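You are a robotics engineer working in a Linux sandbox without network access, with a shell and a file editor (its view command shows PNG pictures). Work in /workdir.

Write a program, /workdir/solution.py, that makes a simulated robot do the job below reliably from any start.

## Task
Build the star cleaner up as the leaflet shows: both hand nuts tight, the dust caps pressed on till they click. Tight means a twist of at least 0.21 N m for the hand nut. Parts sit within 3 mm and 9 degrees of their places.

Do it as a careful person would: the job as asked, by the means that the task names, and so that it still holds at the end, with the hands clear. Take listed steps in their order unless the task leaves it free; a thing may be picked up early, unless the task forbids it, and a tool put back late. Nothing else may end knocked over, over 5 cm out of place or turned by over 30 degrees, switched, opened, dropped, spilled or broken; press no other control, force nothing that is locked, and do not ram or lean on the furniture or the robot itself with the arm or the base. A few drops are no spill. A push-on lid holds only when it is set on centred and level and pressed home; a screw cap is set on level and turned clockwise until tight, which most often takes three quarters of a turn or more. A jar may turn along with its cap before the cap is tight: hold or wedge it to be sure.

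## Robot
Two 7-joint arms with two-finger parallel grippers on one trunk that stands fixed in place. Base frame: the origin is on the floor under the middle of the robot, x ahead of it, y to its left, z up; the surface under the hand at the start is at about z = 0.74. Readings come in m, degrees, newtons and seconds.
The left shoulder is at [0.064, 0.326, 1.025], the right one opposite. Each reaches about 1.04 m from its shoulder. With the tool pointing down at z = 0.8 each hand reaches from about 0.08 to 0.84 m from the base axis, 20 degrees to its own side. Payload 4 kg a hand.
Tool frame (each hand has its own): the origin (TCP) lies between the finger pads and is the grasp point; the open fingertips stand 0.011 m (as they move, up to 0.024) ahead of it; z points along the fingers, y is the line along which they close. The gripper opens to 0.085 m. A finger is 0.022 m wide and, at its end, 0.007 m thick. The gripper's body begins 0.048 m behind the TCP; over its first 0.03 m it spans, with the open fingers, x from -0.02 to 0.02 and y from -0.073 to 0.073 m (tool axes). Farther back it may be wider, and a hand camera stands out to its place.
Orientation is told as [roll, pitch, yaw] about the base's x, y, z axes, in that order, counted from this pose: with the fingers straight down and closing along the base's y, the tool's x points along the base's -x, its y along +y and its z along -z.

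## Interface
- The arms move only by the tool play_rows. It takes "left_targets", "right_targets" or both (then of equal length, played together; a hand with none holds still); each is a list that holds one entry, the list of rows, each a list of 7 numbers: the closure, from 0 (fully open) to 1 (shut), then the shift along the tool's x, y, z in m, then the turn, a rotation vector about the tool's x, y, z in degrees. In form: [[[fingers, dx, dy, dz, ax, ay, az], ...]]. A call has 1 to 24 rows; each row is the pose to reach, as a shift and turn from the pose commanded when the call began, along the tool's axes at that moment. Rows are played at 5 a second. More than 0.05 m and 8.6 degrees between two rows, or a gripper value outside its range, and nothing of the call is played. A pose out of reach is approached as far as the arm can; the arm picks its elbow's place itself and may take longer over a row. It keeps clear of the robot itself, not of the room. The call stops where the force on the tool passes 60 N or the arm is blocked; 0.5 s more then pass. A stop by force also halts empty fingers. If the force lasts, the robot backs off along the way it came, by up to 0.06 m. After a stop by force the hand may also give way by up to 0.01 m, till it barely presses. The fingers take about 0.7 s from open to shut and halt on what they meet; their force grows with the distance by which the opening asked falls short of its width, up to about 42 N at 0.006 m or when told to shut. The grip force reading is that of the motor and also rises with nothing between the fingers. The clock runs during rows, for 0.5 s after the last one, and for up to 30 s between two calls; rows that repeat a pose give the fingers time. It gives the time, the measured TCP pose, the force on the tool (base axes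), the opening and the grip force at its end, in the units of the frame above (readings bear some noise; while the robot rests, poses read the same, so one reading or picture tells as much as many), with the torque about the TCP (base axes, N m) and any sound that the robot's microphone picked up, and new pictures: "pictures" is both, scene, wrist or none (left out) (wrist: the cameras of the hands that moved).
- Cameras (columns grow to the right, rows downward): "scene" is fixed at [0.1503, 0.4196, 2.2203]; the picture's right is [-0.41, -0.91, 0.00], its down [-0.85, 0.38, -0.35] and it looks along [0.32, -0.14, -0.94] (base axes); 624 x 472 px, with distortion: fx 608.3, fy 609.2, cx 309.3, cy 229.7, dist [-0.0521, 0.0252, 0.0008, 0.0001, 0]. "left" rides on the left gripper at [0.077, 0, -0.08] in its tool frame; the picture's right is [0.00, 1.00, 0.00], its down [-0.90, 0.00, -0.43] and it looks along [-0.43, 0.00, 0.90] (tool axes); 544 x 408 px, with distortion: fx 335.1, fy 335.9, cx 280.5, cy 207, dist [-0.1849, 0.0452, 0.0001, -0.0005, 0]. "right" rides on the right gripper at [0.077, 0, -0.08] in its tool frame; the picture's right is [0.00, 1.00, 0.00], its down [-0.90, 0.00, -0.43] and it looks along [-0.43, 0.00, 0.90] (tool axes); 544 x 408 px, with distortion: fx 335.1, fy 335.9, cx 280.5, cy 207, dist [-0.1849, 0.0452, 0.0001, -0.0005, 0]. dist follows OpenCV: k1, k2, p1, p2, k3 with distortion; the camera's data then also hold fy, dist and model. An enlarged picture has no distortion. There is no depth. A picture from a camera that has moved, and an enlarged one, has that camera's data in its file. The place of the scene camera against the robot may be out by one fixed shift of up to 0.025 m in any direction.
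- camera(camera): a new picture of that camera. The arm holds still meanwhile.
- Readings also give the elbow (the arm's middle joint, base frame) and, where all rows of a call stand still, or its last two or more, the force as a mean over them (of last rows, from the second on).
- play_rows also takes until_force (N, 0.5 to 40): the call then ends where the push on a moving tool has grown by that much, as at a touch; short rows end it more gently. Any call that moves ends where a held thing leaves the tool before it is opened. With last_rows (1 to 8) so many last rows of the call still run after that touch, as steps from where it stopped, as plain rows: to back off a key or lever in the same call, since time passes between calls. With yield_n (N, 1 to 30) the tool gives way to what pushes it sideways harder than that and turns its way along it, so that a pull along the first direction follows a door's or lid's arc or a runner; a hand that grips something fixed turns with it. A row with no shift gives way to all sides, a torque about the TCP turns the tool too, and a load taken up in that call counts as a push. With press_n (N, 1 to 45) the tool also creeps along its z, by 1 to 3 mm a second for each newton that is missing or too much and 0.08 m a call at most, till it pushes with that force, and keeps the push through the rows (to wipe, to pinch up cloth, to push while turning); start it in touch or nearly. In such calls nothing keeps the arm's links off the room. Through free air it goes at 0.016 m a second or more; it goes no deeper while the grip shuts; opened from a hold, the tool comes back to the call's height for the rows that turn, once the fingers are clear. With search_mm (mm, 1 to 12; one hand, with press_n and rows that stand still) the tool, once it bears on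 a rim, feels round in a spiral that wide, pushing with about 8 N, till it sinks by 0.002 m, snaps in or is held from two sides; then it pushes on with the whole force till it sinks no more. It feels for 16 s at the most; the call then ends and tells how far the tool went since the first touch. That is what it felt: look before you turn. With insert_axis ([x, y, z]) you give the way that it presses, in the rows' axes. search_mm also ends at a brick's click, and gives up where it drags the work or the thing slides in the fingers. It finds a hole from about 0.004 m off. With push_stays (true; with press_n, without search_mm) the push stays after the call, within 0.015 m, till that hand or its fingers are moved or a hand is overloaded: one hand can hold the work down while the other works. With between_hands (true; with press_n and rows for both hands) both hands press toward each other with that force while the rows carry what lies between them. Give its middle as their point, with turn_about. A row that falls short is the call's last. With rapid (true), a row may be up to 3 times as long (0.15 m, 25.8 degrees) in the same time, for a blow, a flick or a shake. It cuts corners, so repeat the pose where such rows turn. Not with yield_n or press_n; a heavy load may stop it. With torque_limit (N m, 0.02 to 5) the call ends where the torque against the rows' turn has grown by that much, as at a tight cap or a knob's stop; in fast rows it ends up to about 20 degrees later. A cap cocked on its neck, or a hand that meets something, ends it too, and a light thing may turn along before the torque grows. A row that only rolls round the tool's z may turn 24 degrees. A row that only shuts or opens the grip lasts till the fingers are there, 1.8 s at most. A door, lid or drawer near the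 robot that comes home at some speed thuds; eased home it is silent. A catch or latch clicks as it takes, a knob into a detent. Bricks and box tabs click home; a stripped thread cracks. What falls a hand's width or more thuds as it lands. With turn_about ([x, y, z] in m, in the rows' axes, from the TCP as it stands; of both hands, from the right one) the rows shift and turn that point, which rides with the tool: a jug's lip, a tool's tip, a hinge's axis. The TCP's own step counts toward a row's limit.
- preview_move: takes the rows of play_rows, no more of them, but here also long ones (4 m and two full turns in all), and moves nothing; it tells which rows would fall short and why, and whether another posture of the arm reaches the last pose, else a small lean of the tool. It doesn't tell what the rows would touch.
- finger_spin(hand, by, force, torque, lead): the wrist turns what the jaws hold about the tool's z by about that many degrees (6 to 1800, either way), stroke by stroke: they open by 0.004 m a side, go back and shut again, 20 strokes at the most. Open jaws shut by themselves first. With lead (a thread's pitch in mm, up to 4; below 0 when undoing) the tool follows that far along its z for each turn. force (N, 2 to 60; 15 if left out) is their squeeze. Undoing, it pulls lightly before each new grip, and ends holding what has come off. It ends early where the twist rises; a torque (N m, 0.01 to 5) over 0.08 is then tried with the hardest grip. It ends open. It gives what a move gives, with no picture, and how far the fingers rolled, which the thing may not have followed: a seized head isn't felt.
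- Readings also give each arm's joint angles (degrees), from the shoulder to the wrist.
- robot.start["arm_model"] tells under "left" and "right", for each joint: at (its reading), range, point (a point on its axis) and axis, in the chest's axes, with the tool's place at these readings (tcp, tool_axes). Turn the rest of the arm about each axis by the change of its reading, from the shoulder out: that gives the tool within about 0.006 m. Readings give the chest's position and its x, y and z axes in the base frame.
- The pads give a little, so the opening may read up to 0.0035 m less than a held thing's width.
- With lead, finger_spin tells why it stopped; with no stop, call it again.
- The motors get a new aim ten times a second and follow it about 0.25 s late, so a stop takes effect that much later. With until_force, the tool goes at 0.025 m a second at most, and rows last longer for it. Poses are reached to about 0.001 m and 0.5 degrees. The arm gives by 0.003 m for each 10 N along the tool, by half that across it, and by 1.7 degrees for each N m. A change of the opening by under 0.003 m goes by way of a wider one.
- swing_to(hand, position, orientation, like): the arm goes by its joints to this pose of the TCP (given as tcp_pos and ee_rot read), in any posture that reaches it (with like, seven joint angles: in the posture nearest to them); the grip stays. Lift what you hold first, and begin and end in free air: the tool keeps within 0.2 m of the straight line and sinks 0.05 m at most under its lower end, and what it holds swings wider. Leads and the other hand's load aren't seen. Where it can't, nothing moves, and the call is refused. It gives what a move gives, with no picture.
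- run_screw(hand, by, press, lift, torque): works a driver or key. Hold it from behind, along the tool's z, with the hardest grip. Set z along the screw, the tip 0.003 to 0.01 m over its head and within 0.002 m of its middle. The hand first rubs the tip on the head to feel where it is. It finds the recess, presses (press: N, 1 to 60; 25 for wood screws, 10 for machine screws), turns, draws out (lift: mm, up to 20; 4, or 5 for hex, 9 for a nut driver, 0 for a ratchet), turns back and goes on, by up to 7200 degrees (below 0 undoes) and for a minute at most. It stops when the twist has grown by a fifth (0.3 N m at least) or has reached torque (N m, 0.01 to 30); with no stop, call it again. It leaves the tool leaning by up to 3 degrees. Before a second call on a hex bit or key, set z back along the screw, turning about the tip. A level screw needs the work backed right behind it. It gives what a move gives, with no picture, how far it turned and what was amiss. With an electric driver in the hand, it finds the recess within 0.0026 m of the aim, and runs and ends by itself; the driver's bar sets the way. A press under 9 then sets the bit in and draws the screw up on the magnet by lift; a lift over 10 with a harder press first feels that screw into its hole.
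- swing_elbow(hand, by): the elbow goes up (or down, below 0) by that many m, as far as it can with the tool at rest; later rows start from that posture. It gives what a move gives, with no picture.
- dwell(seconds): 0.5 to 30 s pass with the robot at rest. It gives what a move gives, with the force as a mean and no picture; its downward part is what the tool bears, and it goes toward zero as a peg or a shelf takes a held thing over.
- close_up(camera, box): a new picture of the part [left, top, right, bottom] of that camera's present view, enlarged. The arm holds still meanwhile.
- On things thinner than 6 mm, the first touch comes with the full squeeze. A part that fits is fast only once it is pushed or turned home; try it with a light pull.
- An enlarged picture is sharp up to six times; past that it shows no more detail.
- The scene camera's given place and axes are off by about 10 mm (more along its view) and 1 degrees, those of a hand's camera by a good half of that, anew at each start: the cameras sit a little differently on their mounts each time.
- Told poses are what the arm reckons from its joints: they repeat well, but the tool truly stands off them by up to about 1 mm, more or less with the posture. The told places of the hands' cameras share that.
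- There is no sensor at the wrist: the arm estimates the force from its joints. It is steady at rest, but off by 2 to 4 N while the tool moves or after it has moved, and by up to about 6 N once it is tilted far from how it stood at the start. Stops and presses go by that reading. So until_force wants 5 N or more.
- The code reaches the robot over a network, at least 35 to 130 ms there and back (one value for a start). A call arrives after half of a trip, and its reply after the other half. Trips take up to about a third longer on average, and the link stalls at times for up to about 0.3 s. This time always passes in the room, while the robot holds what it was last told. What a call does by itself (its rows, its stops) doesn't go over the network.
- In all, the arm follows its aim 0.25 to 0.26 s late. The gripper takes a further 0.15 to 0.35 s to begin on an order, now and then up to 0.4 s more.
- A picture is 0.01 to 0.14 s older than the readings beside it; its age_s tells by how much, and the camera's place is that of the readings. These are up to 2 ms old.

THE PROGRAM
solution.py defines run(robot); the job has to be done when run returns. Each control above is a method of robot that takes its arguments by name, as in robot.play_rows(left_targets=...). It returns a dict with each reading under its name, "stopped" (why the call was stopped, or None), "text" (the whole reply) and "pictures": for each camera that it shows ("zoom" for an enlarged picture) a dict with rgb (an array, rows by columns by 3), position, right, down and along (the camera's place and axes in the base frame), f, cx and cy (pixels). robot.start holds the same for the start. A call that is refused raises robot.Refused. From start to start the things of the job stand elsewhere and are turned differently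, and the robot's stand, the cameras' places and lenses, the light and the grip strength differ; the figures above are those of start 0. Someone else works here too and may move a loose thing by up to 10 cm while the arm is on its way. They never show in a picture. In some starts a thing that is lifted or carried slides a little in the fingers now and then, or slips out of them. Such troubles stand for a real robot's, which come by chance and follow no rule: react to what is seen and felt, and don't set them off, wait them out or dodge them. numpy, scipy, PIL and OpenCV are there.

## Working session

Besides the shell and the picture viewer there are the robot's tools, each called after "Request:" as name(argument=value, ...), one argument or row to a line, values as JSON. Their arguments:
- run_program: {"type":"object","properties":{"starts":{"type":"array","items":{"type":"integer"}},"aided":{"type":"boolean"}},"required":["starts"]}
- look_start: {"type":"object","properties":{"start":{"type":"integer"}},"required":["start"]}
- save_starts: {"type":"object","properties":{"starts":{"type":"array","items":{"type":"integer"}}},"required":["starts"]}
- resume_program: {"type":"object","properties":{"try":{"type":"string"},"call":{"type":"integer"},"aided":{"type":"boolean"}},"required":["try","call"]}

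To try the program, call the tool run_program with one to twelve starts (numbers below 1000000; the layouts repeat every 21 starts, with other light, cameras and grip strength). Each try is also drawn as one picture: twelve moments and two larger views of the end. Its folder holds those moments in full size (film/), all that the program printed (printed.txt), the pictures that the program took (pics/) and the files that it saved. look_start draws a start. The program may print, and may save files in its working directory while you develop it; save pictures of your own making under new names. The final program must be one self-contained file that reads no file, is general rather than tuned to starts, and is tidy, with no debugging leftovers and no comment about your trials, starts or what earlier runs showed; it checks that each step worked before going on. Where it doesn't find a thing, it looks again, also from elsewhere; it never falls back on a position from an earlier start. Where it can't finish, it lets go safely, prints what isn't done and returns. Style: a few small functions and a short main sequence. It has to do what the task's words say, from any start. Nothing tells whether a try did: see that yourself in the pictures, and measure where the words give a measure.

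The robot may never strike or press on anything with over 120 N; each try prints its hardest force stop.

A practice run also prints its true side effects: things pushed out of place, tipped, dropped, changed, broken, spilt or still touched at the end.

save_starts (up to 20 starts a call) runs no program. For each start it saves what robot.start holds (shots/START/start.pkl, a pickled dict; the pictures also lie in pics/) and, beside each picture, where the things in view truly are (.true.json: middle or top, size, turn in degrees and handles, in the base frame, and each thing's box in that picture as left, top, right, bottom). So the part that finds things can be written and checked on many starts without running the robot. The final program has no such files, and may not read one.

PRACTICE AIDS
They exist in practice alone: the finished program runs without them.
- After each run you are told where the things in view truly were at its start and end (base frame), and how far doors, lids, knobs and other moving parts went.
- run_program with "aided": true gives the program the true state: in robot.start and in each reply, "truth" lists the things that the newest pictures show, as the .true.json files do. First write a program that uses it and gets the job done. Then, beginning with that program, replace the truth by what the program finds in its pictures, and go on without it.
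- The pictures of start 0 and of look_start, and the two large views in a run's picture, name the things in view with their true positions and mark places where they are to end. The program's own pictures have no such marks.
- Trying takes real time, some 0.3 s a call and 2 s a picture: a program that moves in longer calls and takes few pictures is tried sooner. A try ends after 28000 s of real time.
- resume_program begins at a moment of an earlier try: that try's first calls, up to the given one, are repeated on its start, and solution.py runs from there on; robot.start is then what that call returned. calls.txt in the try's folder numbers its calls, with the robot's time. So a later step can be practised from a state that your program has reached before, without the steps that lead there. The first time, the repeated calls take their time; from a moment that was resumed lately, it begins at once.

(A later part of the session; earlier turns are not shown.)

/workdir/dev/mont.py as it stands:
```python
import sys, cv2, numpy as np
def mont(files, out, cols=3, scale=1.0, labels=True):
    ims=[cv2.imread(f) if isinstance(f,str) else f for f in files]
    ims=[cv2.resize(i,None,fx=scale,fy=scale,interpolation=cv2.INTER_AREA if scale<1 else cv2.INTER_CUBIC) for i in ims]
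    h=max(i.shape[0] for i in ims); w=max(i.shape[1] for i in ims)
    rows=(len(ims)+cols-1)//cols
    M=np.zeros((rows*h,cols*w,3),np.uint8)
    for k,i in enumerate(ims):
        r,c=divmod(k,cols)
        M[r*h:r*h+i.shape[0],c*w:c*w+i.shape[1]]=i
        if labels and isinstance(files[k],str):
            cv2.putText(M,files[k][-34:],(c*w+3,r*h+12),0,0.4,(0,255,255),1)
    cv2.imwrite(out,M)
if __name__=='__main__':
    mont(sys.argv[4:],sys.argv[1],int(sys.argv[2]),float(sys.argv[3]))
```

View /workdir/dev/m1.png

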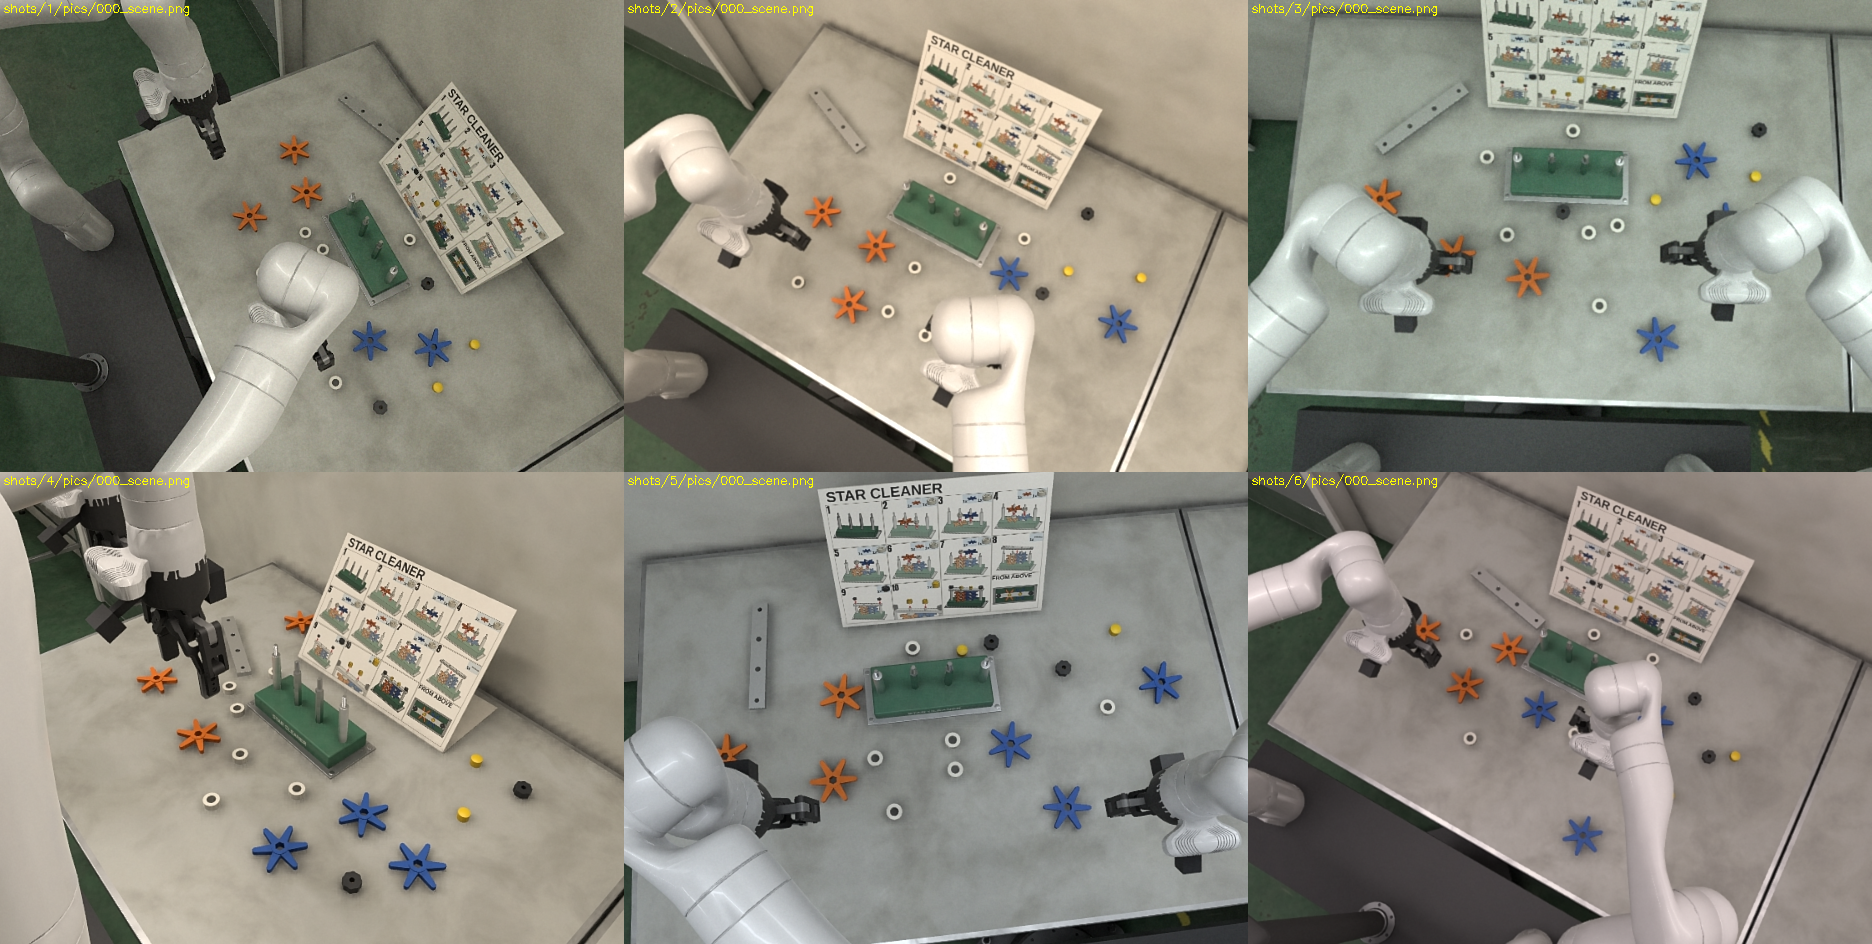

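View /workdir/dev/m2.png

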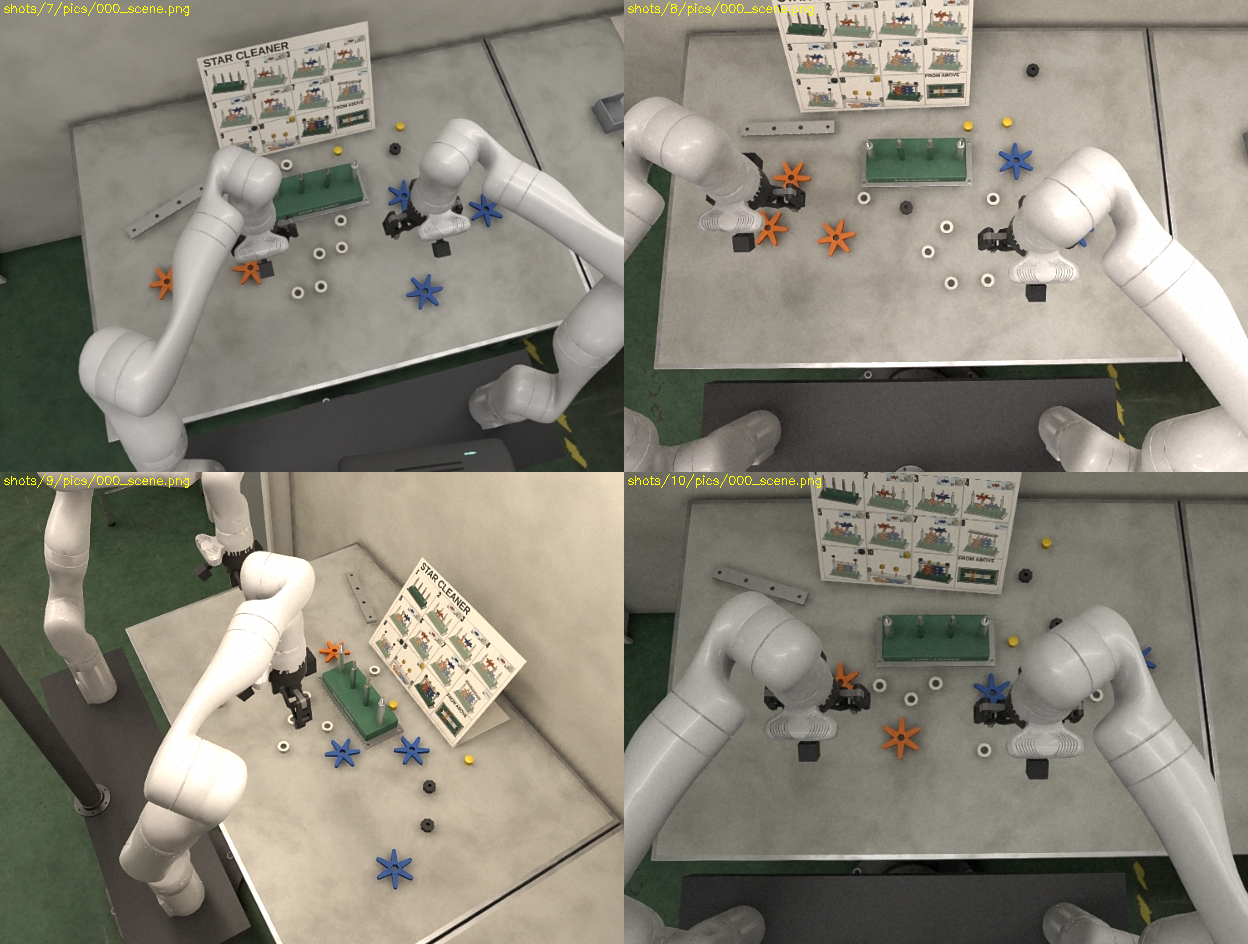

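```bash
cd /workdir; cat > dev/summ.py <<'EOF'
import json,pickle,glob,numpy as np
for s in range(11):
    d=pickle.load(open(f'shots/{s}/start.pkl','rb'))
    T={}
    for c in ('scene','left','right'):
        for t in json.load(open(f'shots/{s}/pics/000_{c}.true.json'))['things']:
            T[(t['name'],tuple(t['centre']))]=t
    print('== start',s,'L',d['left_tcp_pos'],d['left_ee_rot'],'R',d['right_tcp_pos'],d['right_ee_rot'],'chest',d['chest position'])
    print('  LJ',d['left_joint angles'],'RJ',d['right_joint angles'])
    for c in ('scene','left','right'):
        p=d['pictures'][c]; print('  ',c,p['rgb'].shape,{k:(np.round(v,3).tolist() if k!='model' else v) for k,v in p.items() if k in('position','f','cx','cy','dist','model')})
    names=sorted(set(k[0] for k in T))
    for n in names:
        print('   ',n,[ (*k[1][:2],) +((t['yaw'],) if n=='bridge bar' else ()) for k,t in T.items() if k[0]==n], set(tuple(t['size']) for k,t in T.items() if k[0]==n), set(t['foot_top_z'][0] for k,t in T.items() if k[0]==n))
EOF
python3 dev/summ.py
```

```text
== start 0 L [0.4621, 0.2873, 1.0983] [0.0, -0.1, 0.1] R [0.4492, -0.1005, 1.0577] [0.0, 0.0, -0.1] chest [0.0001, -0.0, 1.025]
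  LJ [133.0, -37.1, 85.5, 84.3, 37.4, 97.2, 136.8] RJ [15.6, 21.3, -22.0, 79.6, 7.9, 80.6, 142.4]
   scene (472, 624, 3) {'position': [0.15, 0.42, 2.22], 'f': 608.3, 'cx': 309.3, 'cy': 229.7, 'dist': [-0.052, 0.025, 0.001, 0.0, 0.0], 'model': 'radial'}
   left (408, 544, 3) {'position': [0.385, 0.287, 1.178], 'f': 335.1, 'cx': 280.5, 'cy': 207.0, 'dist': [-0.185, 0.045, 0.0, -0.0, 0.0], 'model': 'radial'}
   right (408, 544, 3) {'position': [0.371, -0.101, 1.138], 'f': 335.1, 'cx': 280.5, 'cy': 207.0, 'dist': [-0.185, 0.045, 0.0, -0.0, 0.0], 'model': 'radial'}
    blue star wheel [(0.704, -0.299), (0.741, -0.084), (0.57, -0.341)] {(0.092, 0.082, 0.014)} {0.74}
    bridge bar [(0.797, 0.485, -89.0)] {(0.232, 0.032, 0.012)} {0.74}
    dust cap [(0.676, -0.192)] {(0.022, 0.022, 0.018)} {0.74}
    hand nut [(0.748, 0.024), (0.593, -0.216)] {(0.032, 0.032, 0.019)} {0.74}
    orange star wheel [(0.463, 0.073), (0.628, 0.305), (0.566, 0.496)] {(0.092, 0.082, 0.014)} {0.74}
    spacer ring [(0.635, -0.112), (0.496, 0.249), (0.412, 0.192), (0.575, 0.024), (0.738, -0.189), (0.527, -0.031)] {(0.03, 0.03, 0.014)} {0.74}
== start 1 L [0.4121, 0.2029, 1.148] [0.3, -0.1, -0.2] R [0.4242, -0.1775, 1.0704] [0.1, -0.1, 0.0] chest [0.0001, 0.0001, 1.0247]
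  LJ [-13.2, 11.8, -42.4, 77.7, 8.2, 93.5, 152.0] RJ [-15.8, 18.3, -52.4, 87.6, 14.5, 81.2, 142.6]
   scene (472, 624, 3) {'position': [0.376, -0.279, 1.848], 'f': 447.9, 'cx': 309.3, 'cy': 229.7, 'dist': [-0.052, 0.025, 0.001, 0.0, 0.0], 'model': 'radial'}
   left (408, 544, 3) {'position': [0.335, 0.203, 1.228], 'f': 335.1, 'cx': 280.5, 'cy': 207.0, 'dist': [-0.185, 0.045, 0.0, -0.0, 0.0], 'model': 'radial'}
   right (408, 544, 3) {'position': [0.346, -0.177, 1.15], 'f': 335.1, 'cx': 280.5, 'cy': 207.0, 'dist': [-0.185, 0.045, 0.0, -0.0, 0.0], 'model': 'radial'}
    blue star wheel [(0.421, -0.107), (0.571, -0.226), (0.7, -0.307)] {(0.092, 0.082, 0.014)} {0.74}
    bridge bar [(0.882, 0.324, 109.0)] {(0.232, 0.032, 0.012)} {0.74}
    dust cap [(0.792, -0.346)] {(0.022, 0.022, 0.018)} {0.74}
    hand nut [(0.768, -0.168), (0.519, -0.367)] {(0.032, 0.032, 0.019)} {0.74}
    orange star wheel [(0.442, 0.197), (0.608, 0.192), (0.636, 0.327)] {(0.092, 0.082, 0.014)} {0.74}
    spacer ring [(0.553, 0.089), (0.787, -0.047), (0.518, -0.075), (0.573, 0.028), (0.409, 0.04), (0.453, -0.274)] {(0.03, 0.03, 0.014)} {0.74}
== start 2 L [0.4224, 0.1802, 1.0798] [0.0, 0.0, 0.0] R [0.4098, -0.2086, 1.0866] [0.0, 0.0, 0.1] chest [-0.0001, 0.0002, 1.0248]
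  LJ [-3.9, 14.0, -33.9, 86.8, 7.8, 81.7, 149.6] RJ [-21.7, 13.4, -51.3, 89.0, 10.5, 82.6, 149.9]
   scene (472, 624, 3) {'position': [0.333, -0.215, 1.924], 'f': 486.5, 'cx': 309.3, 'cy': 229.7, 'dist': [-0.052, 0.025, 0.001, 0.0, 0.0], 'model': 'radial'}
   left (408, 544, 3) {'position': [0.345, 0.18, 1.16], 'f': 335.1, 'cx': 280.5, 'cy': 207.0, 'dist': [-0.185, 0.045, 0.0, -0.0, 0.0], 'model': 'radial'}
   right (408, 544, 3) {'position': [0.333, -0.208, 1.166], 'f': 335.1, 'cx': 280.5, 'cy': 207.0, 'dist': [-0.185, 0.045, 0.0, -0.0, 0.0], 'model': 'radial'}
    blue star wheel [(0.509, -0.286), (0.634, -0.22), (0.65, -0.499)] {(0.092, 0.082, 0.014)} {0.74}
    bridge bar [(0.789, 0.374, -114.0)] {(0.232, 0.032, 0.012)} {0.74}
    dust cap [(0.776, -0.504)] {(0.022, 0.022, 0.018)} {0.74}
    hand nut [(0.863, -0.325), (0.628, -0.311)] {(0.032, 0.032, 0.019)} {0.74}
    orange star wheel [(0.538, 0.097), (0.384, 0.079), (0.549, 0.264)] {(0.092, 0.082, 0.014)} {0.74}
    spacer ring [(0.536, -0.014), (0.413, -0.011), (0.368, 0.217), (0.408, -0.115), (0.728, -0.214), (0.782, 0.023)] {(0.03, 0.03, 0.014)} {0.74}
== start 3 L [0.4368, 0.1429, 1.0712] [0.0, 0.0, 0.0] R [0.4664, -0.2792, 1.0467] [0.0, 0.0, 0.0] chest [0.0002, 0.0001, 1.025]
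  LJ [1.4, 18.6, -35.0, 83.0, 10.6, 81.7, 143.5] RJ [-39.4, 32.3, -76.4, 88.1, 31.5, 84.4, 141.9]
   scene (472, 624, 3) {'position': [0.349, -0.028, 1.888], 'f': 543.5, 'cx': 309.3, 'cy': 229.7, 'dist': [-0.052, 0.025, 0.001, 0.0, 0.0], 'model': 'radial'}
   left (408, 544, 3) {'position': [0.36, 0.143, 1.151], 'f': 335.1, 'cx': 280.5, 'cy': 207.0, 'dist': [-0.185, 0.045, 0.0, -0.0, 0.0], 'model': 'radial'}
   right (408, 544, 3) {'position': [0.39, -0.28, 1.127], 'f': 335.1, 'cx': 280.5, 'cy': 207.0, 'dist': [-0.185, 0.045, 0.0, -0.0, 0.0], 'model': 'radial'}
    blue star wheel [(0.581, -0.419), (0.333, -0.269), (0.718, -0.352)] {(0.092, 0.082, 0.014)} {0.74}
    bridge bar [(0.792, 0.253, -50.0)] {(0.232, 0.032, 0.012)} {0.74}
    dust cap [(0.687, -0.482)] {(0.022, 0.022, 0.018)} {0.74}
    hand nut [(0.592, -0.064), (0.794, -0.492)] {(0.032, 0.032, 0.019)} {0.74}
    orange star wheel [(0.49, 0.161), (0.451, 0.005), (0.605, 0.328)] {(0.092, 0.082, 0.014)} {0.74}
    spacer ring [(0.567, -0.18), (0.706, 0.104), (0.773, -0.08), (0.397, -0.146), (0.549, -0.12), (0.538, 0.052)] {(0.03, 0.03, 0.014)} {0.74}
== start 4 L [0.4118, 0.2039, 1.1128] [0.0, -0.1, 0.0] R [0.3708, -0.0596, 1.1318] [0.0, 0.0, 0.2] chest [0.0, 0.0001, 1.0248]
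  LJ [-27.5, 16.8, -63.6, 83.9, 15.1, 88.4, 144.5] RJ [39.4, 13.5, -2.0, 75.2, 0.5, 91.3, 138.9]
   scene (472, 624, 3) {'position': [0.15, -0.556, 1.549], 'f': 565.2, 'cx': 309.3, 'cy': 229.7, 'dist': [-0.052, 0.025, 0.001, 0.0, 0.0], 'model': 'radial'}
   left (408, 544, 3) {'position': [0.335, 0.204, 1.193], 'f': 335.1, 'cx': 280.5, 'cy': 207.0, 'dist': [-0.185, 0.045, 0.0, -0.0, 0.0], 'model': 'radial'}
   right (408, 544, 3) {'position': [0.293, -0.06, 1.212], 'f': 335.1, 'cx': 280.5, 'cy': 207.0, 'dist': [-0.185, 0.045, 0.0, -0.0, 0.0], 'model': 'radial'}
    blue star wheel [(0.448, -0.116), (0.602, -0.155), (0.597, -0.285)] {(0.092, 0.082, 0.014)} {0.74}
    bridge bar [(0.717, 0.404, -114.0)] {(0.232, 0.032, 0.012)} {0.74}
    dust cap [(0.853, -0.205)] {(0.022, 0.022, 0.018)} {0.74}
    hand nut [(0.494, -0.239), (0.857, -0.305)] {(0.032, 0.032, 0.019)} {0.74}
    orange star wheel [(0.506, 0.405), (0.897, 0.374), (0.484, 0.195)] {(0.092, 0.082, 0.014)} {0.74}
    spacer ring [(0.517, 0.096), (0.587, 0.207), (0.614, 0.277), (0.722, 0.254), (0.415, 0.039), (0.546, -0.039)] {(0.03, 0.03, 0.014)} {0.74}
== start 5 L [0.4011, 0.5142, 1.1539] [0.0, 0.0, 0.0] R [0.3764, -0.005, 1.0257] [0.0, 0.0, 0.0] chest [-0.0001, -0.0, 1.0248]
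  LJ [-1.5, 10.7, 34.8, 76.3, -6.2, 94.8, -144.6] RJ [44.6, 20.9, -1.4, 84.3, 0.5, 74.7, 133.9]
   scene (472, 624, 3) {'position': [0.319, 0.305, 1.898], 'f': 591.6, 'cx': 309.3, 'cy': 229.7, 'dist': [-0.052, 0.025, 0.001, 0.0, 0.0], 'model': 'radial'}
   left (408, 544, 3) {'position': [0.324, 0.514, 1.234], 'f': 335.1, 'cx': 280.5, 'cy': 207.0, 'dist': [-0.185, 0.045, 0.0, -0.0, 0.0], 'model': 'radial'}
   right (408, 544, 3) {'position': [0.299, -0.004, 1.106], 'f': 335.1, 'cx': 280.5, 'cy': 207.0, 'dist': [-0.185, 0.045, 0.0, -0.0, 0.0], 'model': 'radial'}
    blue star wheel [(0.41, 0.048), (0.544, 0.138), (0.637, -0.187)] {(0.092, 0.082, 0.014)} {0.74}
    bridge bar [(0.788, 0.627, -3.0)] {(0.232, 0.032, 0.012)} {0.74}
    dust cap [(0.761, -0.116)] {(0.022, 0.022, 0.018)} {0.74}
    hand nut [(0.687, 0.008), (0.76, 0.147)] {(0.032, 0.032, 0.019)} {0.74}
    orange star wheel [(0.511, 0.49), (0.68, 0.462), (0.58, 0.699)] {(0.092, 0.082, 0.014)} {0.74}
    spacer ring [(0.505, 0.252), (0.438, 0.377), (0.597, -0.066), (0.564, 0.251), (0.765, 0.309), (0.544, 0.405)] {(0.03, 0.03, 0.014)} {0.74}
== start 6 L [0.4397, 0.134, 1.0819] [0.0, 0.1, 0.1] R [0.4712, -0.2712, 1.0467] [0.0, 0.0, 0.0] chest [0.0, -0.0, 1.0247]
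  LJ [2.5, 19.5, -35.8, 80.0, 11.3, 84.1, 142.1] RJ [-37.3, 32.6, -75.3, 87.1, 31.6, 84.5, 141.2]
   scene (472, 624, 3) {'position': [0.203, -0.33, 2.151], 'f': 608.3, 'cx': 309.3, 'cy': 229.7, 'dist': [-0.052, 0.025, 0.001, 0.0, 0.0], 'model': 'radial'}
   left (408, 544, 3) {'position': [0.363, 0.134, 1.162], 'f': 335.1, 'cx': 280.5, 'cy': 207.0, 'dist': [-0.185, 0.045, 0.0, -0.0, 0.0], 'model': 'radial'}
   right (408, 544, 3) {'position': [0.393, -0.271, 1.127], 'f': 335.1, 'cx': 280.5, 'cy': 207.0, 'dist': [-0.185, 0.045, 0.0, -0.0, 0.0], 'model': 'radial'}
    blue star wheel [(0.541, -0.08), (0.648, -0.334), (0.328, -0.31)] {(0.092, 0.082, 0.014)} {0.74}
    bridge bar [(0.762, 0.137, 77.0)] {(0.232, 0.032, 0.012)} {0.74}
    dust cap [(0.66, -0.539)] {(0.022, 0.022, 0.018)} {0.74}
    hand nut [(0.629, -0.484), (0.742, -0.395)] {(0.032, 0.032, 0.019)} {0.74}
    orange star wheel [(0.506, 0.109), (0.641, 0.062), (0.58, 0.275)] {(0.092, 0.082, 0.014)} {0.74}
    spacer ring [(0.557, -0.262), (0.622, 0.175), (0.527, -0.183), (0.785, -0.262), (0.774, -0.105), (0.399, 0.029)] {(0.03, 0.03, 0.014)} {0.74}
== start 7 L [0.4491, 0.0989, 1.0798] [0.0, 0.0, 0.0] R [0.4101, -0.208, 1.0813] [0.0, 0.1, 0.2] chest [-0.0, -0.0002, 1.0248]
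  LJ [14.8, 21.3, -24.0, 75.8, 8.5, 84.6, 141.8] RJ [-32.9, 21.2, -72.8, 89.5, 20.2, 84.4, 139.4]
   scene (472, 624, 3) {'position': [0.035, 0.113, 2.198], 'f': 608.3, 'cx': 309.3, 'cy': 229.7, 'dist': [-0.052, 0.025, 0.001, 0.0, 0.0], 'model': 'radial'}
   left (408, 544, 3) {'position': [0.372, 0.099, 1.16], 'f': 335.1, 'cx': 280.5, 'cy': 207.0, 'dist': [-0.185, 0.045, 0.0, -0.0, 0.0], 'model': 'radial'}
   right (408, 544, 3) {'position': [0.334, -0.208, 1.161], 'f': 335.1, 'cx': 280.5, 'cy': 207.0, 'dist': [-0.185, 0.045, 0.0, -0.0, 0.0], 'model': 'radial'}
    blue star wheel [(0.355, -0.269), (0.611, -0.295), (0.524, -0.489)] {(0.092, 0.082, 0.014)} {0.74}
    bridge bar [(0.722, 0.305, 111.0)] {(0.232, 0.032, 0.012)} {0.74}
    dust cap [(0.78, -0.162)] {(0.022, 0.022, 0.018)} {0.74}
    hand nut [(0.719, -0.548), (0.747, -0.312)] {(0.032, 0.032, 0.019)} {0.74}
    orange star wheel [(0.517, 0.132), (0.662, 0.116), (0.532, 0.339)] {(0.092, 0.082, 0.014)} {0.74}
    spacer ring [(0.427, 0.034), (0.513, -0.101), (0.511, -0.042), (0.584, -0.117), (0.428, -0.025), (0.771, -0.02)] {(0.03, 0.03, 0.014)} {0.74}
== start 8 L [0.4934, 0.2277, 1.0556] [0.0, 0.0, 0.0] R [0.4141, -0.1994, 1.0814] [0.0, 0.0, 0.1] chest [-0.0001, -0.0001, 1.0247]
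  LJ [-15.7, 24.7, -44.6, 80.6, 17.3, 81.6, 151.2] RJ [-29.8, 21.4, -70.6, 88.4, 20.2, 84.5, 138.6]
   scene (472, 624, 3) {'position': [0.281, -0.05, 1.874], 'f': 483.3, 'cx': 309.3, 'cy': 229.7, 'dist': [-0.052, 0.025, 0.001, 0.0, 0.0], 'model': 'radial'}
   left (408, 544, 3) {'position': [0.416, 0.228, 1.136], 'f': 335.1, 'cx': 280.5, 'cy': 207.0, 'dist': [-0.185, 0.045, 0.0, -0.0, 0.0], 'model': 'radial'}
   right (408, 544, 3) {'position': [0.338, -0.2, 1.162], 'f': 335.1, 'cx': 280.5, 'cy': 207.0, 'dist': [-0.185, 0.045, 0.0, -0.0, 0.0], 'model': 'radial'}
    blue star wheel [(0.502, -0.392), (0.675, -0.261), (0.645, -0.41)] {(0.092, 0.082, 0.014)} {0.74}
    bridge bar [(0.767, 0.298, -89.0)] {(0.232, 0.032, 0.012)} {0.74}
    dust cap [(0.774, -0.243)] {(0.022, 0.022, 0.018)} {0.74}
    hand nut [(0.56, 0.005), (0.913, -0.315)] {(0.032, 0.032, 0.019)} {0.74}
    orange star wheel [(0.491, 0.17), (0.638, 0.282), (0.516, 0.332)] {(0.092, 0.082, 0.014)} {0.74}
    spacer ring [(0.387, -0.182), (0.381, -0.097), (0.512, -0.089), (0.579, -0.201), (0.454, -0.045), (0.585, 0.106)] {(0.03, 0.03, 0.014)} {0.74}
== start 9 L [0.4491, 0.0989, 1.1171] [0.0, 0.0, 0.1] R [0.3875, -0.2473, 1.1429] [0.1, -0.1, 0.0] chest [0.0002, -0.0001, 1.0246]
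  LJ [16.5, 20.8, -22.2, 69.4, 7.7, 91.2, 142.8] RJ [-48.2, 25.2, -95.0, 84.0, 25.4, 97.5, 136.2]
   scene (472, 624, 3) {'position': [0.158, -0.82, 2.011], 'f': 563.9, 'cx': 309.3, 'cy': 229.7, 'dist': [-0.052, 0.025, 0.001, 0.0, 0.0], 'model': 'radial'}
   left (408, 544, 3) {'position': [0.372, 0.098, 1.197], 'f': 335.1, 'cx': 280.5, 'cy': 207.0, 'dist': [-0.185, 0.045, 0.0, -0.0, 0.0], 'model': 'radial'}
   right (408, 544, 3) {'position': [0.31, -0.248, 1.223], 'f': 335.1, 'cx': 280.5, 'cy': 207.0, 'dist': [-0.185, 0.045, 0.0, -0.0, 0.0], 'model': 'radial'}
    blue star wheel [(0.554, -0.186), (0.714, -0.267), (0.503, -0.507)] {(0.092, 0.082, 0.014)} {0.74}
    bridge bar [(0.9, 0.286, -104.0)] {(0.232, 0.032, 0.012)} {0.74}
    dust cap [(0.751, -0.124)] {(0.022, 0.022, 0.018)} {0.74}
    hand nut [(0.69, -0.377), (0.627, -0.458)] {(0.032, 0.032, 0.019)} {0.74}
    orange star wheel [(0.532, 0.169), (0.709, 0.123), (0.465, 0.288)] {(0.092, 0.082, 0.014)} {0.74}
    spacer ring [(0.772, 0.003), (0.557, 0.019), (0.559, -0.098), (0.342, 0.119), (0.429, -0.097), (0.49, -0.034)] {(0.03, 0.03, 0.014)} {0.74}
== start 10 L [0.4469, 0.1088, 1.0967] [0.0, 0.0, 0.0] R [0.419, -0.1887, 1.1266] [0.0, -0.1, 0.0] chest [-0.0001, -0.0, 1.0248]
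  LJ [12.9, 20.2, -25.3, 74.4, 8.5, 87.2, 142.8] RJ [-16.3, 15.3, -50.8, 79.6, 11.9, 90.5, 146.6]
   scene (472, 624, 3) {'position': [0.269, -0.045, 1.922], 'f': 541.2, 'cx': 309.3, 'cy': 229.7, 'dist': [-0.052, 0.025, 0.001, 0.0, 0.0], 'model': 'radial'}
   left (408, 544, 3) {'position': [0.37, 0.109, 1.177], 'f': 335.1, 'cx': 280.5, 'cy': 207.0, 'dist': [-0.185, 0.045, 0.0, -0.0, 0.0], 'model': 'radial'}
   right (408, 544, 3) {'position': [0.342, -0.19, 1.206], 'f': 335.1, 'cx': 280.5, 'cy': 207.0, 'dist': [-0.185, 0.045, 0.0, -0.0, 0.0], 'model': 'radial'}
    blue star wheel [(0.547, -0.33), (0.549, -0.196), (0.625, -0.526)] {(0.092, 0.082, 0.014)} {0.74}
    bridge bar [(0.812, 0.338, 72.0)] {(0.232, 0.032, 0.012)} {0.74}
    dust cap [(0.669, -0.245)] {(0.022, 0.022, 0.018)} {0.74}
    hand nut [(0.83, -0.281), (0.708, -0.347)] {(0.032, 0.032, 0.019)} {0.74}
    orange star wheel [(0.451, 0.007), (0.575, 0.142), (0.677, 0.26)] {(0.092, 0.082, 0.014)} {0.74}
    spacer ring [(0.567, 0.055), (0.422, -0.173), (0.536, -0.015), (0.544, -0.426), (0.572, -0.07), (0.459, -0.305)] {(0.03, 0.03, 0.014)} {0.74}
```

```bash
cd /workdir; cat > dev/lib0.py <<'EOF'
import numpy as np, cv2, pickle, time
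from scipy.spatial.transform import Rotation as Rot
R0=np.diag([-1.,1.,-1.])
def rot(rpy): return Rot.from_euler('xyz',rpy,degrees=True).as_matrix()@R0
def rpy(R): return Rot.from_matrix(R@R0).as_euler('xyz',degrees=True)
class Arm:
    def __init__(s,robot,name):
        s.robot=robot; s.name=name; s.r=robot.start; s.grip=0.
        s.sync()
    def sync(s):
        s.p=np.array(s.r[s.name+'_tcp_pos']); s.R=rot(s.r[s.name+'_ee_rot'])
    def get(s,k): return s.r[s.name+'_'+k]
    def rows(s,p,R,grip,step=0.04,ang=8.,hold=0):
        d=s.R.T@(np.array(p)-s.p); w=Rot.from_matrix(s.R.T@R).as_rotvec(degrees=True)
        n=max(1,int(np.ceil(max(np.linalg.norm(d)/step,np.linalg.norm(w)/ang))))
        return [[grip,*(d*k/n),*(w*k/n)] for k in list(range(1,n+1))+[n]*hold]
    def move(s,p=None,R=None,grip=None,step=0.04,ang=8.,hold=0,**kw):
        p=s.p if p is None else np.array(p,float); R=s.R if R is None else R
        if grip is not None: s.grip=grip
        while True:
            rows=s.rows(p,R,s.grip,step,ang,hold)
            part=[[float(v) for v in r] for r in rows[:24]]
            s.r=s.robot.play_rows(**{s.name+'_targets':[part]},**kw)
            s.p=s.p+s.R@np.array(part[-1][1:4]); s.R=s.R@Rot.from_rotvec(part[-1][4:],degrees=True).as_matrix()
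            if s.r['stopped']:
                s.sync(); return s.r
            if len(rows)<=24: return s.r
    def show(s,tag=''):
        t=[l for l in s.r['text'].split('\n') if not l.startswith(('left_','right_','chest'))]
        print(tag,'cmd',np.round(s.p,4),np.round(rpy(s.R),1),'is',s.get('tcp_pos'),s.get('ee_rot'),'F',s.get('contact_force'),'T',s.get('torque'),'open',s.get('opening'),s.get('grasp_force'),'J',s.get('joint angles'),t,s.r['stopped'])
EOF
cat dev/lib0.py > solution.py; cat >> solution.py <<'EOF'
def run(robot):
    L=Arm(robot,'left'); Rr=Arm(robot,'right')
    t=time.time()
    Rr.move([0.4,-0.35,1.1]); Rr.show()
    print(Rr.r['text']); print(time.time()-t)
    L.move([0.62,0.1,1.12],rot([0,-25,0]),pictures='both'); L.show(); print(time.time()-t)
    for box in ([100,60,280,200],[260,60,440,200],[100,170,280,310],[260,170,440,310]):
        r=robot.close_up(camera='left',box=box); print(r['text'], r.keys())
    print(time.time()-t)
    L.move([0.60,0.09,1.0],rot([0,0,0]),pictures='wrist'); L.show()
    L.move([0.66,0.09,1.0],rot([0,25,0]),pictures='wrist'); L.show()
    L.move([0.55,0.09,0.92],rot([0,-25,0]),pictures='wrist'); L.show()
    print(time.time()-t)
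EOF
```

```text
(no output)
```

Request:
run_program(
  starts=[0],
  aided=true,
)

```text
start 0: the program ran to its end; ended at 10 s after 9 calls; force stops 0; side effects: none; picture: runs/003_start0/film.png
truly, at the start (base frame, m): orange star wheel middle [0.463, 0.073, 0.747], turned 159.0 degrees; spacer ring middle [0.635, -0.112, 0.747], turned 141.0 degrees; blue star wheel middle [0.704, -0.299, 0.747], turned 157.0 degrees; spacer ring middle [0.496, 0.249, 0.747], turned 98.0 degrees; orange star wheel middle [0.628, 0.305, 0.747], turned 17.0 degrees; spacer ring middle [0.412, 0.192, 0.747], turned 22.0 degrees; blue star wheel middle [0.741, -0.084, 0.747], turned 23.0 degrees; spacer ring middle [0.575, 0.024, 0.747], turned -41.0 degrees; orange star wheel middle [0.566, 0.496, 0.747], turned 8.0 degrees; spacer ring middle [0.738, -0.189, 0.747], turned -17.0 degrees; blue star wheel middle [0.57, -0.341, 0.747], turned -158.0 degrees; spacer ring middle [0.527, -0.031, 0.747], turned 83.0 degrees; bridge bar middle [0.797, 0.485, 0.746], turned -89.0 degrees; hand nut middle [0.748, 0.024, 0.749], turned -96.0 degrees; dust cap middle [0.676, -0.192, 0.749], turned -104.0 degrees; hand nut middle [0.593, -0.216, 0.749], turned 67.0 degrees
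truly, at the end (base frame, m): orange star wheel middle [0.463, 0.073, 0.747], turned 159.0 degrees; spacer ring middle [0.635, -0.112, 0.747], turned 141.0 degrees; blue star wheel middle [0.704, -0.299, 0.747], turned 157.0 degrees; orange star wheel middle [0.628, 0.305, 0.747], turned 17.0 degrees; spacer ring middle [0.412, 0.192, 0.747], turned 22.0 degrees; blue star wheel middle [0.741, -0.084, 0.747], turned 23.0 degrees; spacer ring middle [0.575, 0.024, 0.747], turned -41.0 degrees; orange star wheel middle [0.566, 0.496, 0.747], turned 8.0 degrees; spacer ring middle [0.738, -0.189, 0.747], turned -17.0 degrees; blue star wheel middle [0.57, -0.341, 0.747], turned -158.0 degrees; spacer ring middle [0.527, -0.031, 0.747], turned 83.0 degrees; bridge bar middle [0.797, 0.485, 0.746], turned -89.0 degrees; hand nut middle [0.748, 0.024, 0.749], turned -96.0 degrees; dust cap middle [0.676, -0.192, 0.749], turned -104.0 degrees; hand nut middle [0.593, -0.216, 0.749], turned 67.0 degrees; dust cap middle [0.82, -0.225, 0.749], turned 149.0 degrees
 [0.3996, -0.3502, 1.0994]
right_ee_rot: [0.1, -0.1, -0.1]
right_contact_force: [0.6, -1.0, -1.3]
right_torque: [0.06, 0.09, -0.13]
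right_opening: 0.0851
right_grasp_force: 0.1
right_joint angles: [-53.7, 8.8, -57.8, 91.4, 7.4, 83.8, 175.4]
right_elbow: [0.0879, -0.3819, 1.4412]
right joints allow a turn about the tool's z of: [350.0, 0.0]
chest position: [0.0001, -0.0, 1.025]
chest axes: [[1.0, 0.0, 0.0], [0.0, 1.0, 0.0], [0.0, 0.0, 1.0]]
2.0565426349639893
 cmd [0.62 0.1  1.12] [ -0. -25.   0.] is [0.6198, 0.0996, 1.1198] [0.2, -24.6, -0.1] F [0.8, 1.3, -2.7] T [0.07, -0.08, 0.12] open 0.0851 0.0 J [170.6, -39.7, 103.8, 68.3, 59.3, 84.4, 124.2] ['t: 4.7', "left joints allow a turn about the tool's z of: [50.0, -300.0]"] None
5.102085828781128
2.65 times; it has an f, cx and cy of its own dict_keys(['stopped', 'text', '2.65 times; it has an f, cx and cy of its own', 'truth', 'pictures'])
2.68 times; it has an f, cx and cy of its own dict_keys(['stopped', 'text', '2.68 times; it has an f, cx and cy of its own', 'truth', 'pictures'])
2.73 times; it has an f, cx and cy of its own dict_keys(['stopped', 'text', '2.73 times; it has an f, cx and cy of its own', 'truth', 'pictures'])
2.76 times; it has an f, cx and cy of its own dict_keys(['stopped', 'text', '2.76 times; it has an f, cx and cy of its own', 'truth', 'pictures'])
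8.00068998336792
 cmd [0.6  0.09 1.  ] [-0.  0.  0.] is [0.6005, 0.0925, 1.0103] [-0.2, -2.1, -0.2] F [-0.2, 1.2, -1.8] T [0.13, -0.2, 0.09] open 0.0851 0.1 J [175.3, -59.4, 93.9, 57.9, 63.2, 101.4, 125.1] ['t: 6.5', 'left hand out of reach, approached as far as the arm can: row 4 (row 4: joint 1 at its end (1 is at the shoulder); short by 0.01 m and 2.0 degrees)', "left joints allow a turn about the tool's z of: [50.0, -300.0]"] None
 cmd [0.66 0.09 1.  ] [-0. 25. -0.] is [0.6005, 0.0921, 1.0101] [-0.2, -2.1, -0.2] F [0.0, 1.5, -1.0] T [0.04, -0.09, 0.08] open 0.0851 0.1 J [175.4, -59.4, 94.0, 57.9, 63.2, 101.3, 125.1] ['t: 7.3', 'left hand out of reach, approached as far as the arm can: row 1 (row 1: joint 1 at its end (1 is at the shoulder); short by 0.015 m and 6.0 degrees)', "left joints allow a turn about the tool's z of: [50.0, -300.0]"] None
 cmd [0.55 0.09 0.92] [  0. -25.  -0.] is [0.5397, 0.0926, 0.8882] [-0.3, -51.9, 0.2] F [-0.4, 1.1, -2.5] T [0.2, -0.04, 0.13] open 0.0851 0.0 J [175.2, -74.3, 94.3, 129.2, 123.9, 105.7, 58.4] ['t: 10.1', "left joints allow a turn about the tool's z of: [110.0, -240.0]"] None
13.65906834602356
```

```bash
cd /workdir; ls runs/003_start0/pics; python3 dev/mont.py dev/m1.png 3 1 runs/003_start0/pics/00[2-9]*.png; head -c 1500 runs/003_start0/printed.txt
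```

```text
000_left.json
000_left.png
000_right.json
000_right.png
000_scene.json
000_scene.png
002_left.json
002_left.png
002_scene.json
002_scene.png
003_zoom.json
003_zoom.png
004_zoom.json
004_zoom.png
005_zoom.json
005_zoom.png
006_zoom.json
006_zoom.png
007_left.json
007_left.png
008_left.json
008_left.png
009_left.json
009_left.png
 cmd [ 0.4  -0.35  1.1 ] [ 0.   0.  -0.1] is [0.3996, -0.3502, 1.0994] [0.1, -0.1, -0.1] F [0.6, -1.0, -1.3] T [0.06, 0.09, -0.13] open 0.0851 0.1 J [-53.7, 8.8, -57.8, 91.4, 7.4, 83.8, 175.4] ['t: 2.6', "right joints allow a turn about the tool's z of: [350.0, 0.0]"] None
t: 2.6
left_tcp_pos: [0.4622, 0.2874, 1.0982]
left_ee_rot: [0.0, -0.1, 0.1]
left_contact_force: [0.1, 1.7, -0.5]
left_torque: [-0.19, 0.06, 0.15]
left_opening: 0.0851
left_grasp_force: 0.1
left_joint angles: [133.0, -37.1, 85.5, 84.3, 37.4, 97.2, 136.8]
left_elbow: [0.2382, 0.5039, 1.364]
right_tcp_pos: [0.3996, -0.3502, 1.0994]
right_ee_rot: [0.1, -0.1, -0.1]
right_contact_force: [0.6, -1.0, -1.3]
right_torque: [0.06, 0.09, -0.13]
right_opening: 0.0851
right_grasp_force: 0.1
right_joint angles: [-53.7, 8.8, -57.8, 91.4, 7.4, 83.8, 175.4]
right_elbow: [0.0879, -0.3819, 1.4412]
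right joints allow a turn about the tool's z of: [350.0, 0.0]
chest position: [0.0001, -0.0, 1.025]
chest axes: [[1.0, 0.0, 0.0], [0.0, 1.0, 0.0], [0.0, 0.0, 1.0]]
2.0565426349639893
 cmd [0.62 0.1  1.12] [ -0. -25.   0.] is [0.6198, 0.0996, 1.1198] [0.2, -24.6, -0.1] F [0.8, 1.3, -2.7] T [0.07, -0.08, 0.12] open 0.0851 0.0 J [170.6, -39.7, 103.8, 68.3, 59.3, 84.4, 124.2] ['t: 4.7', "left joints allow a turn about the tool's z of: [50.0, -300.0]"] None
5.102085828781128
2.65 times; it has an f, cx and cy of its own dict_keys(['stopped', 'text', '2.65 times; it has an f, cx and cy of its own', 'truth', 'pictures'])
2.68 times; it has a
```

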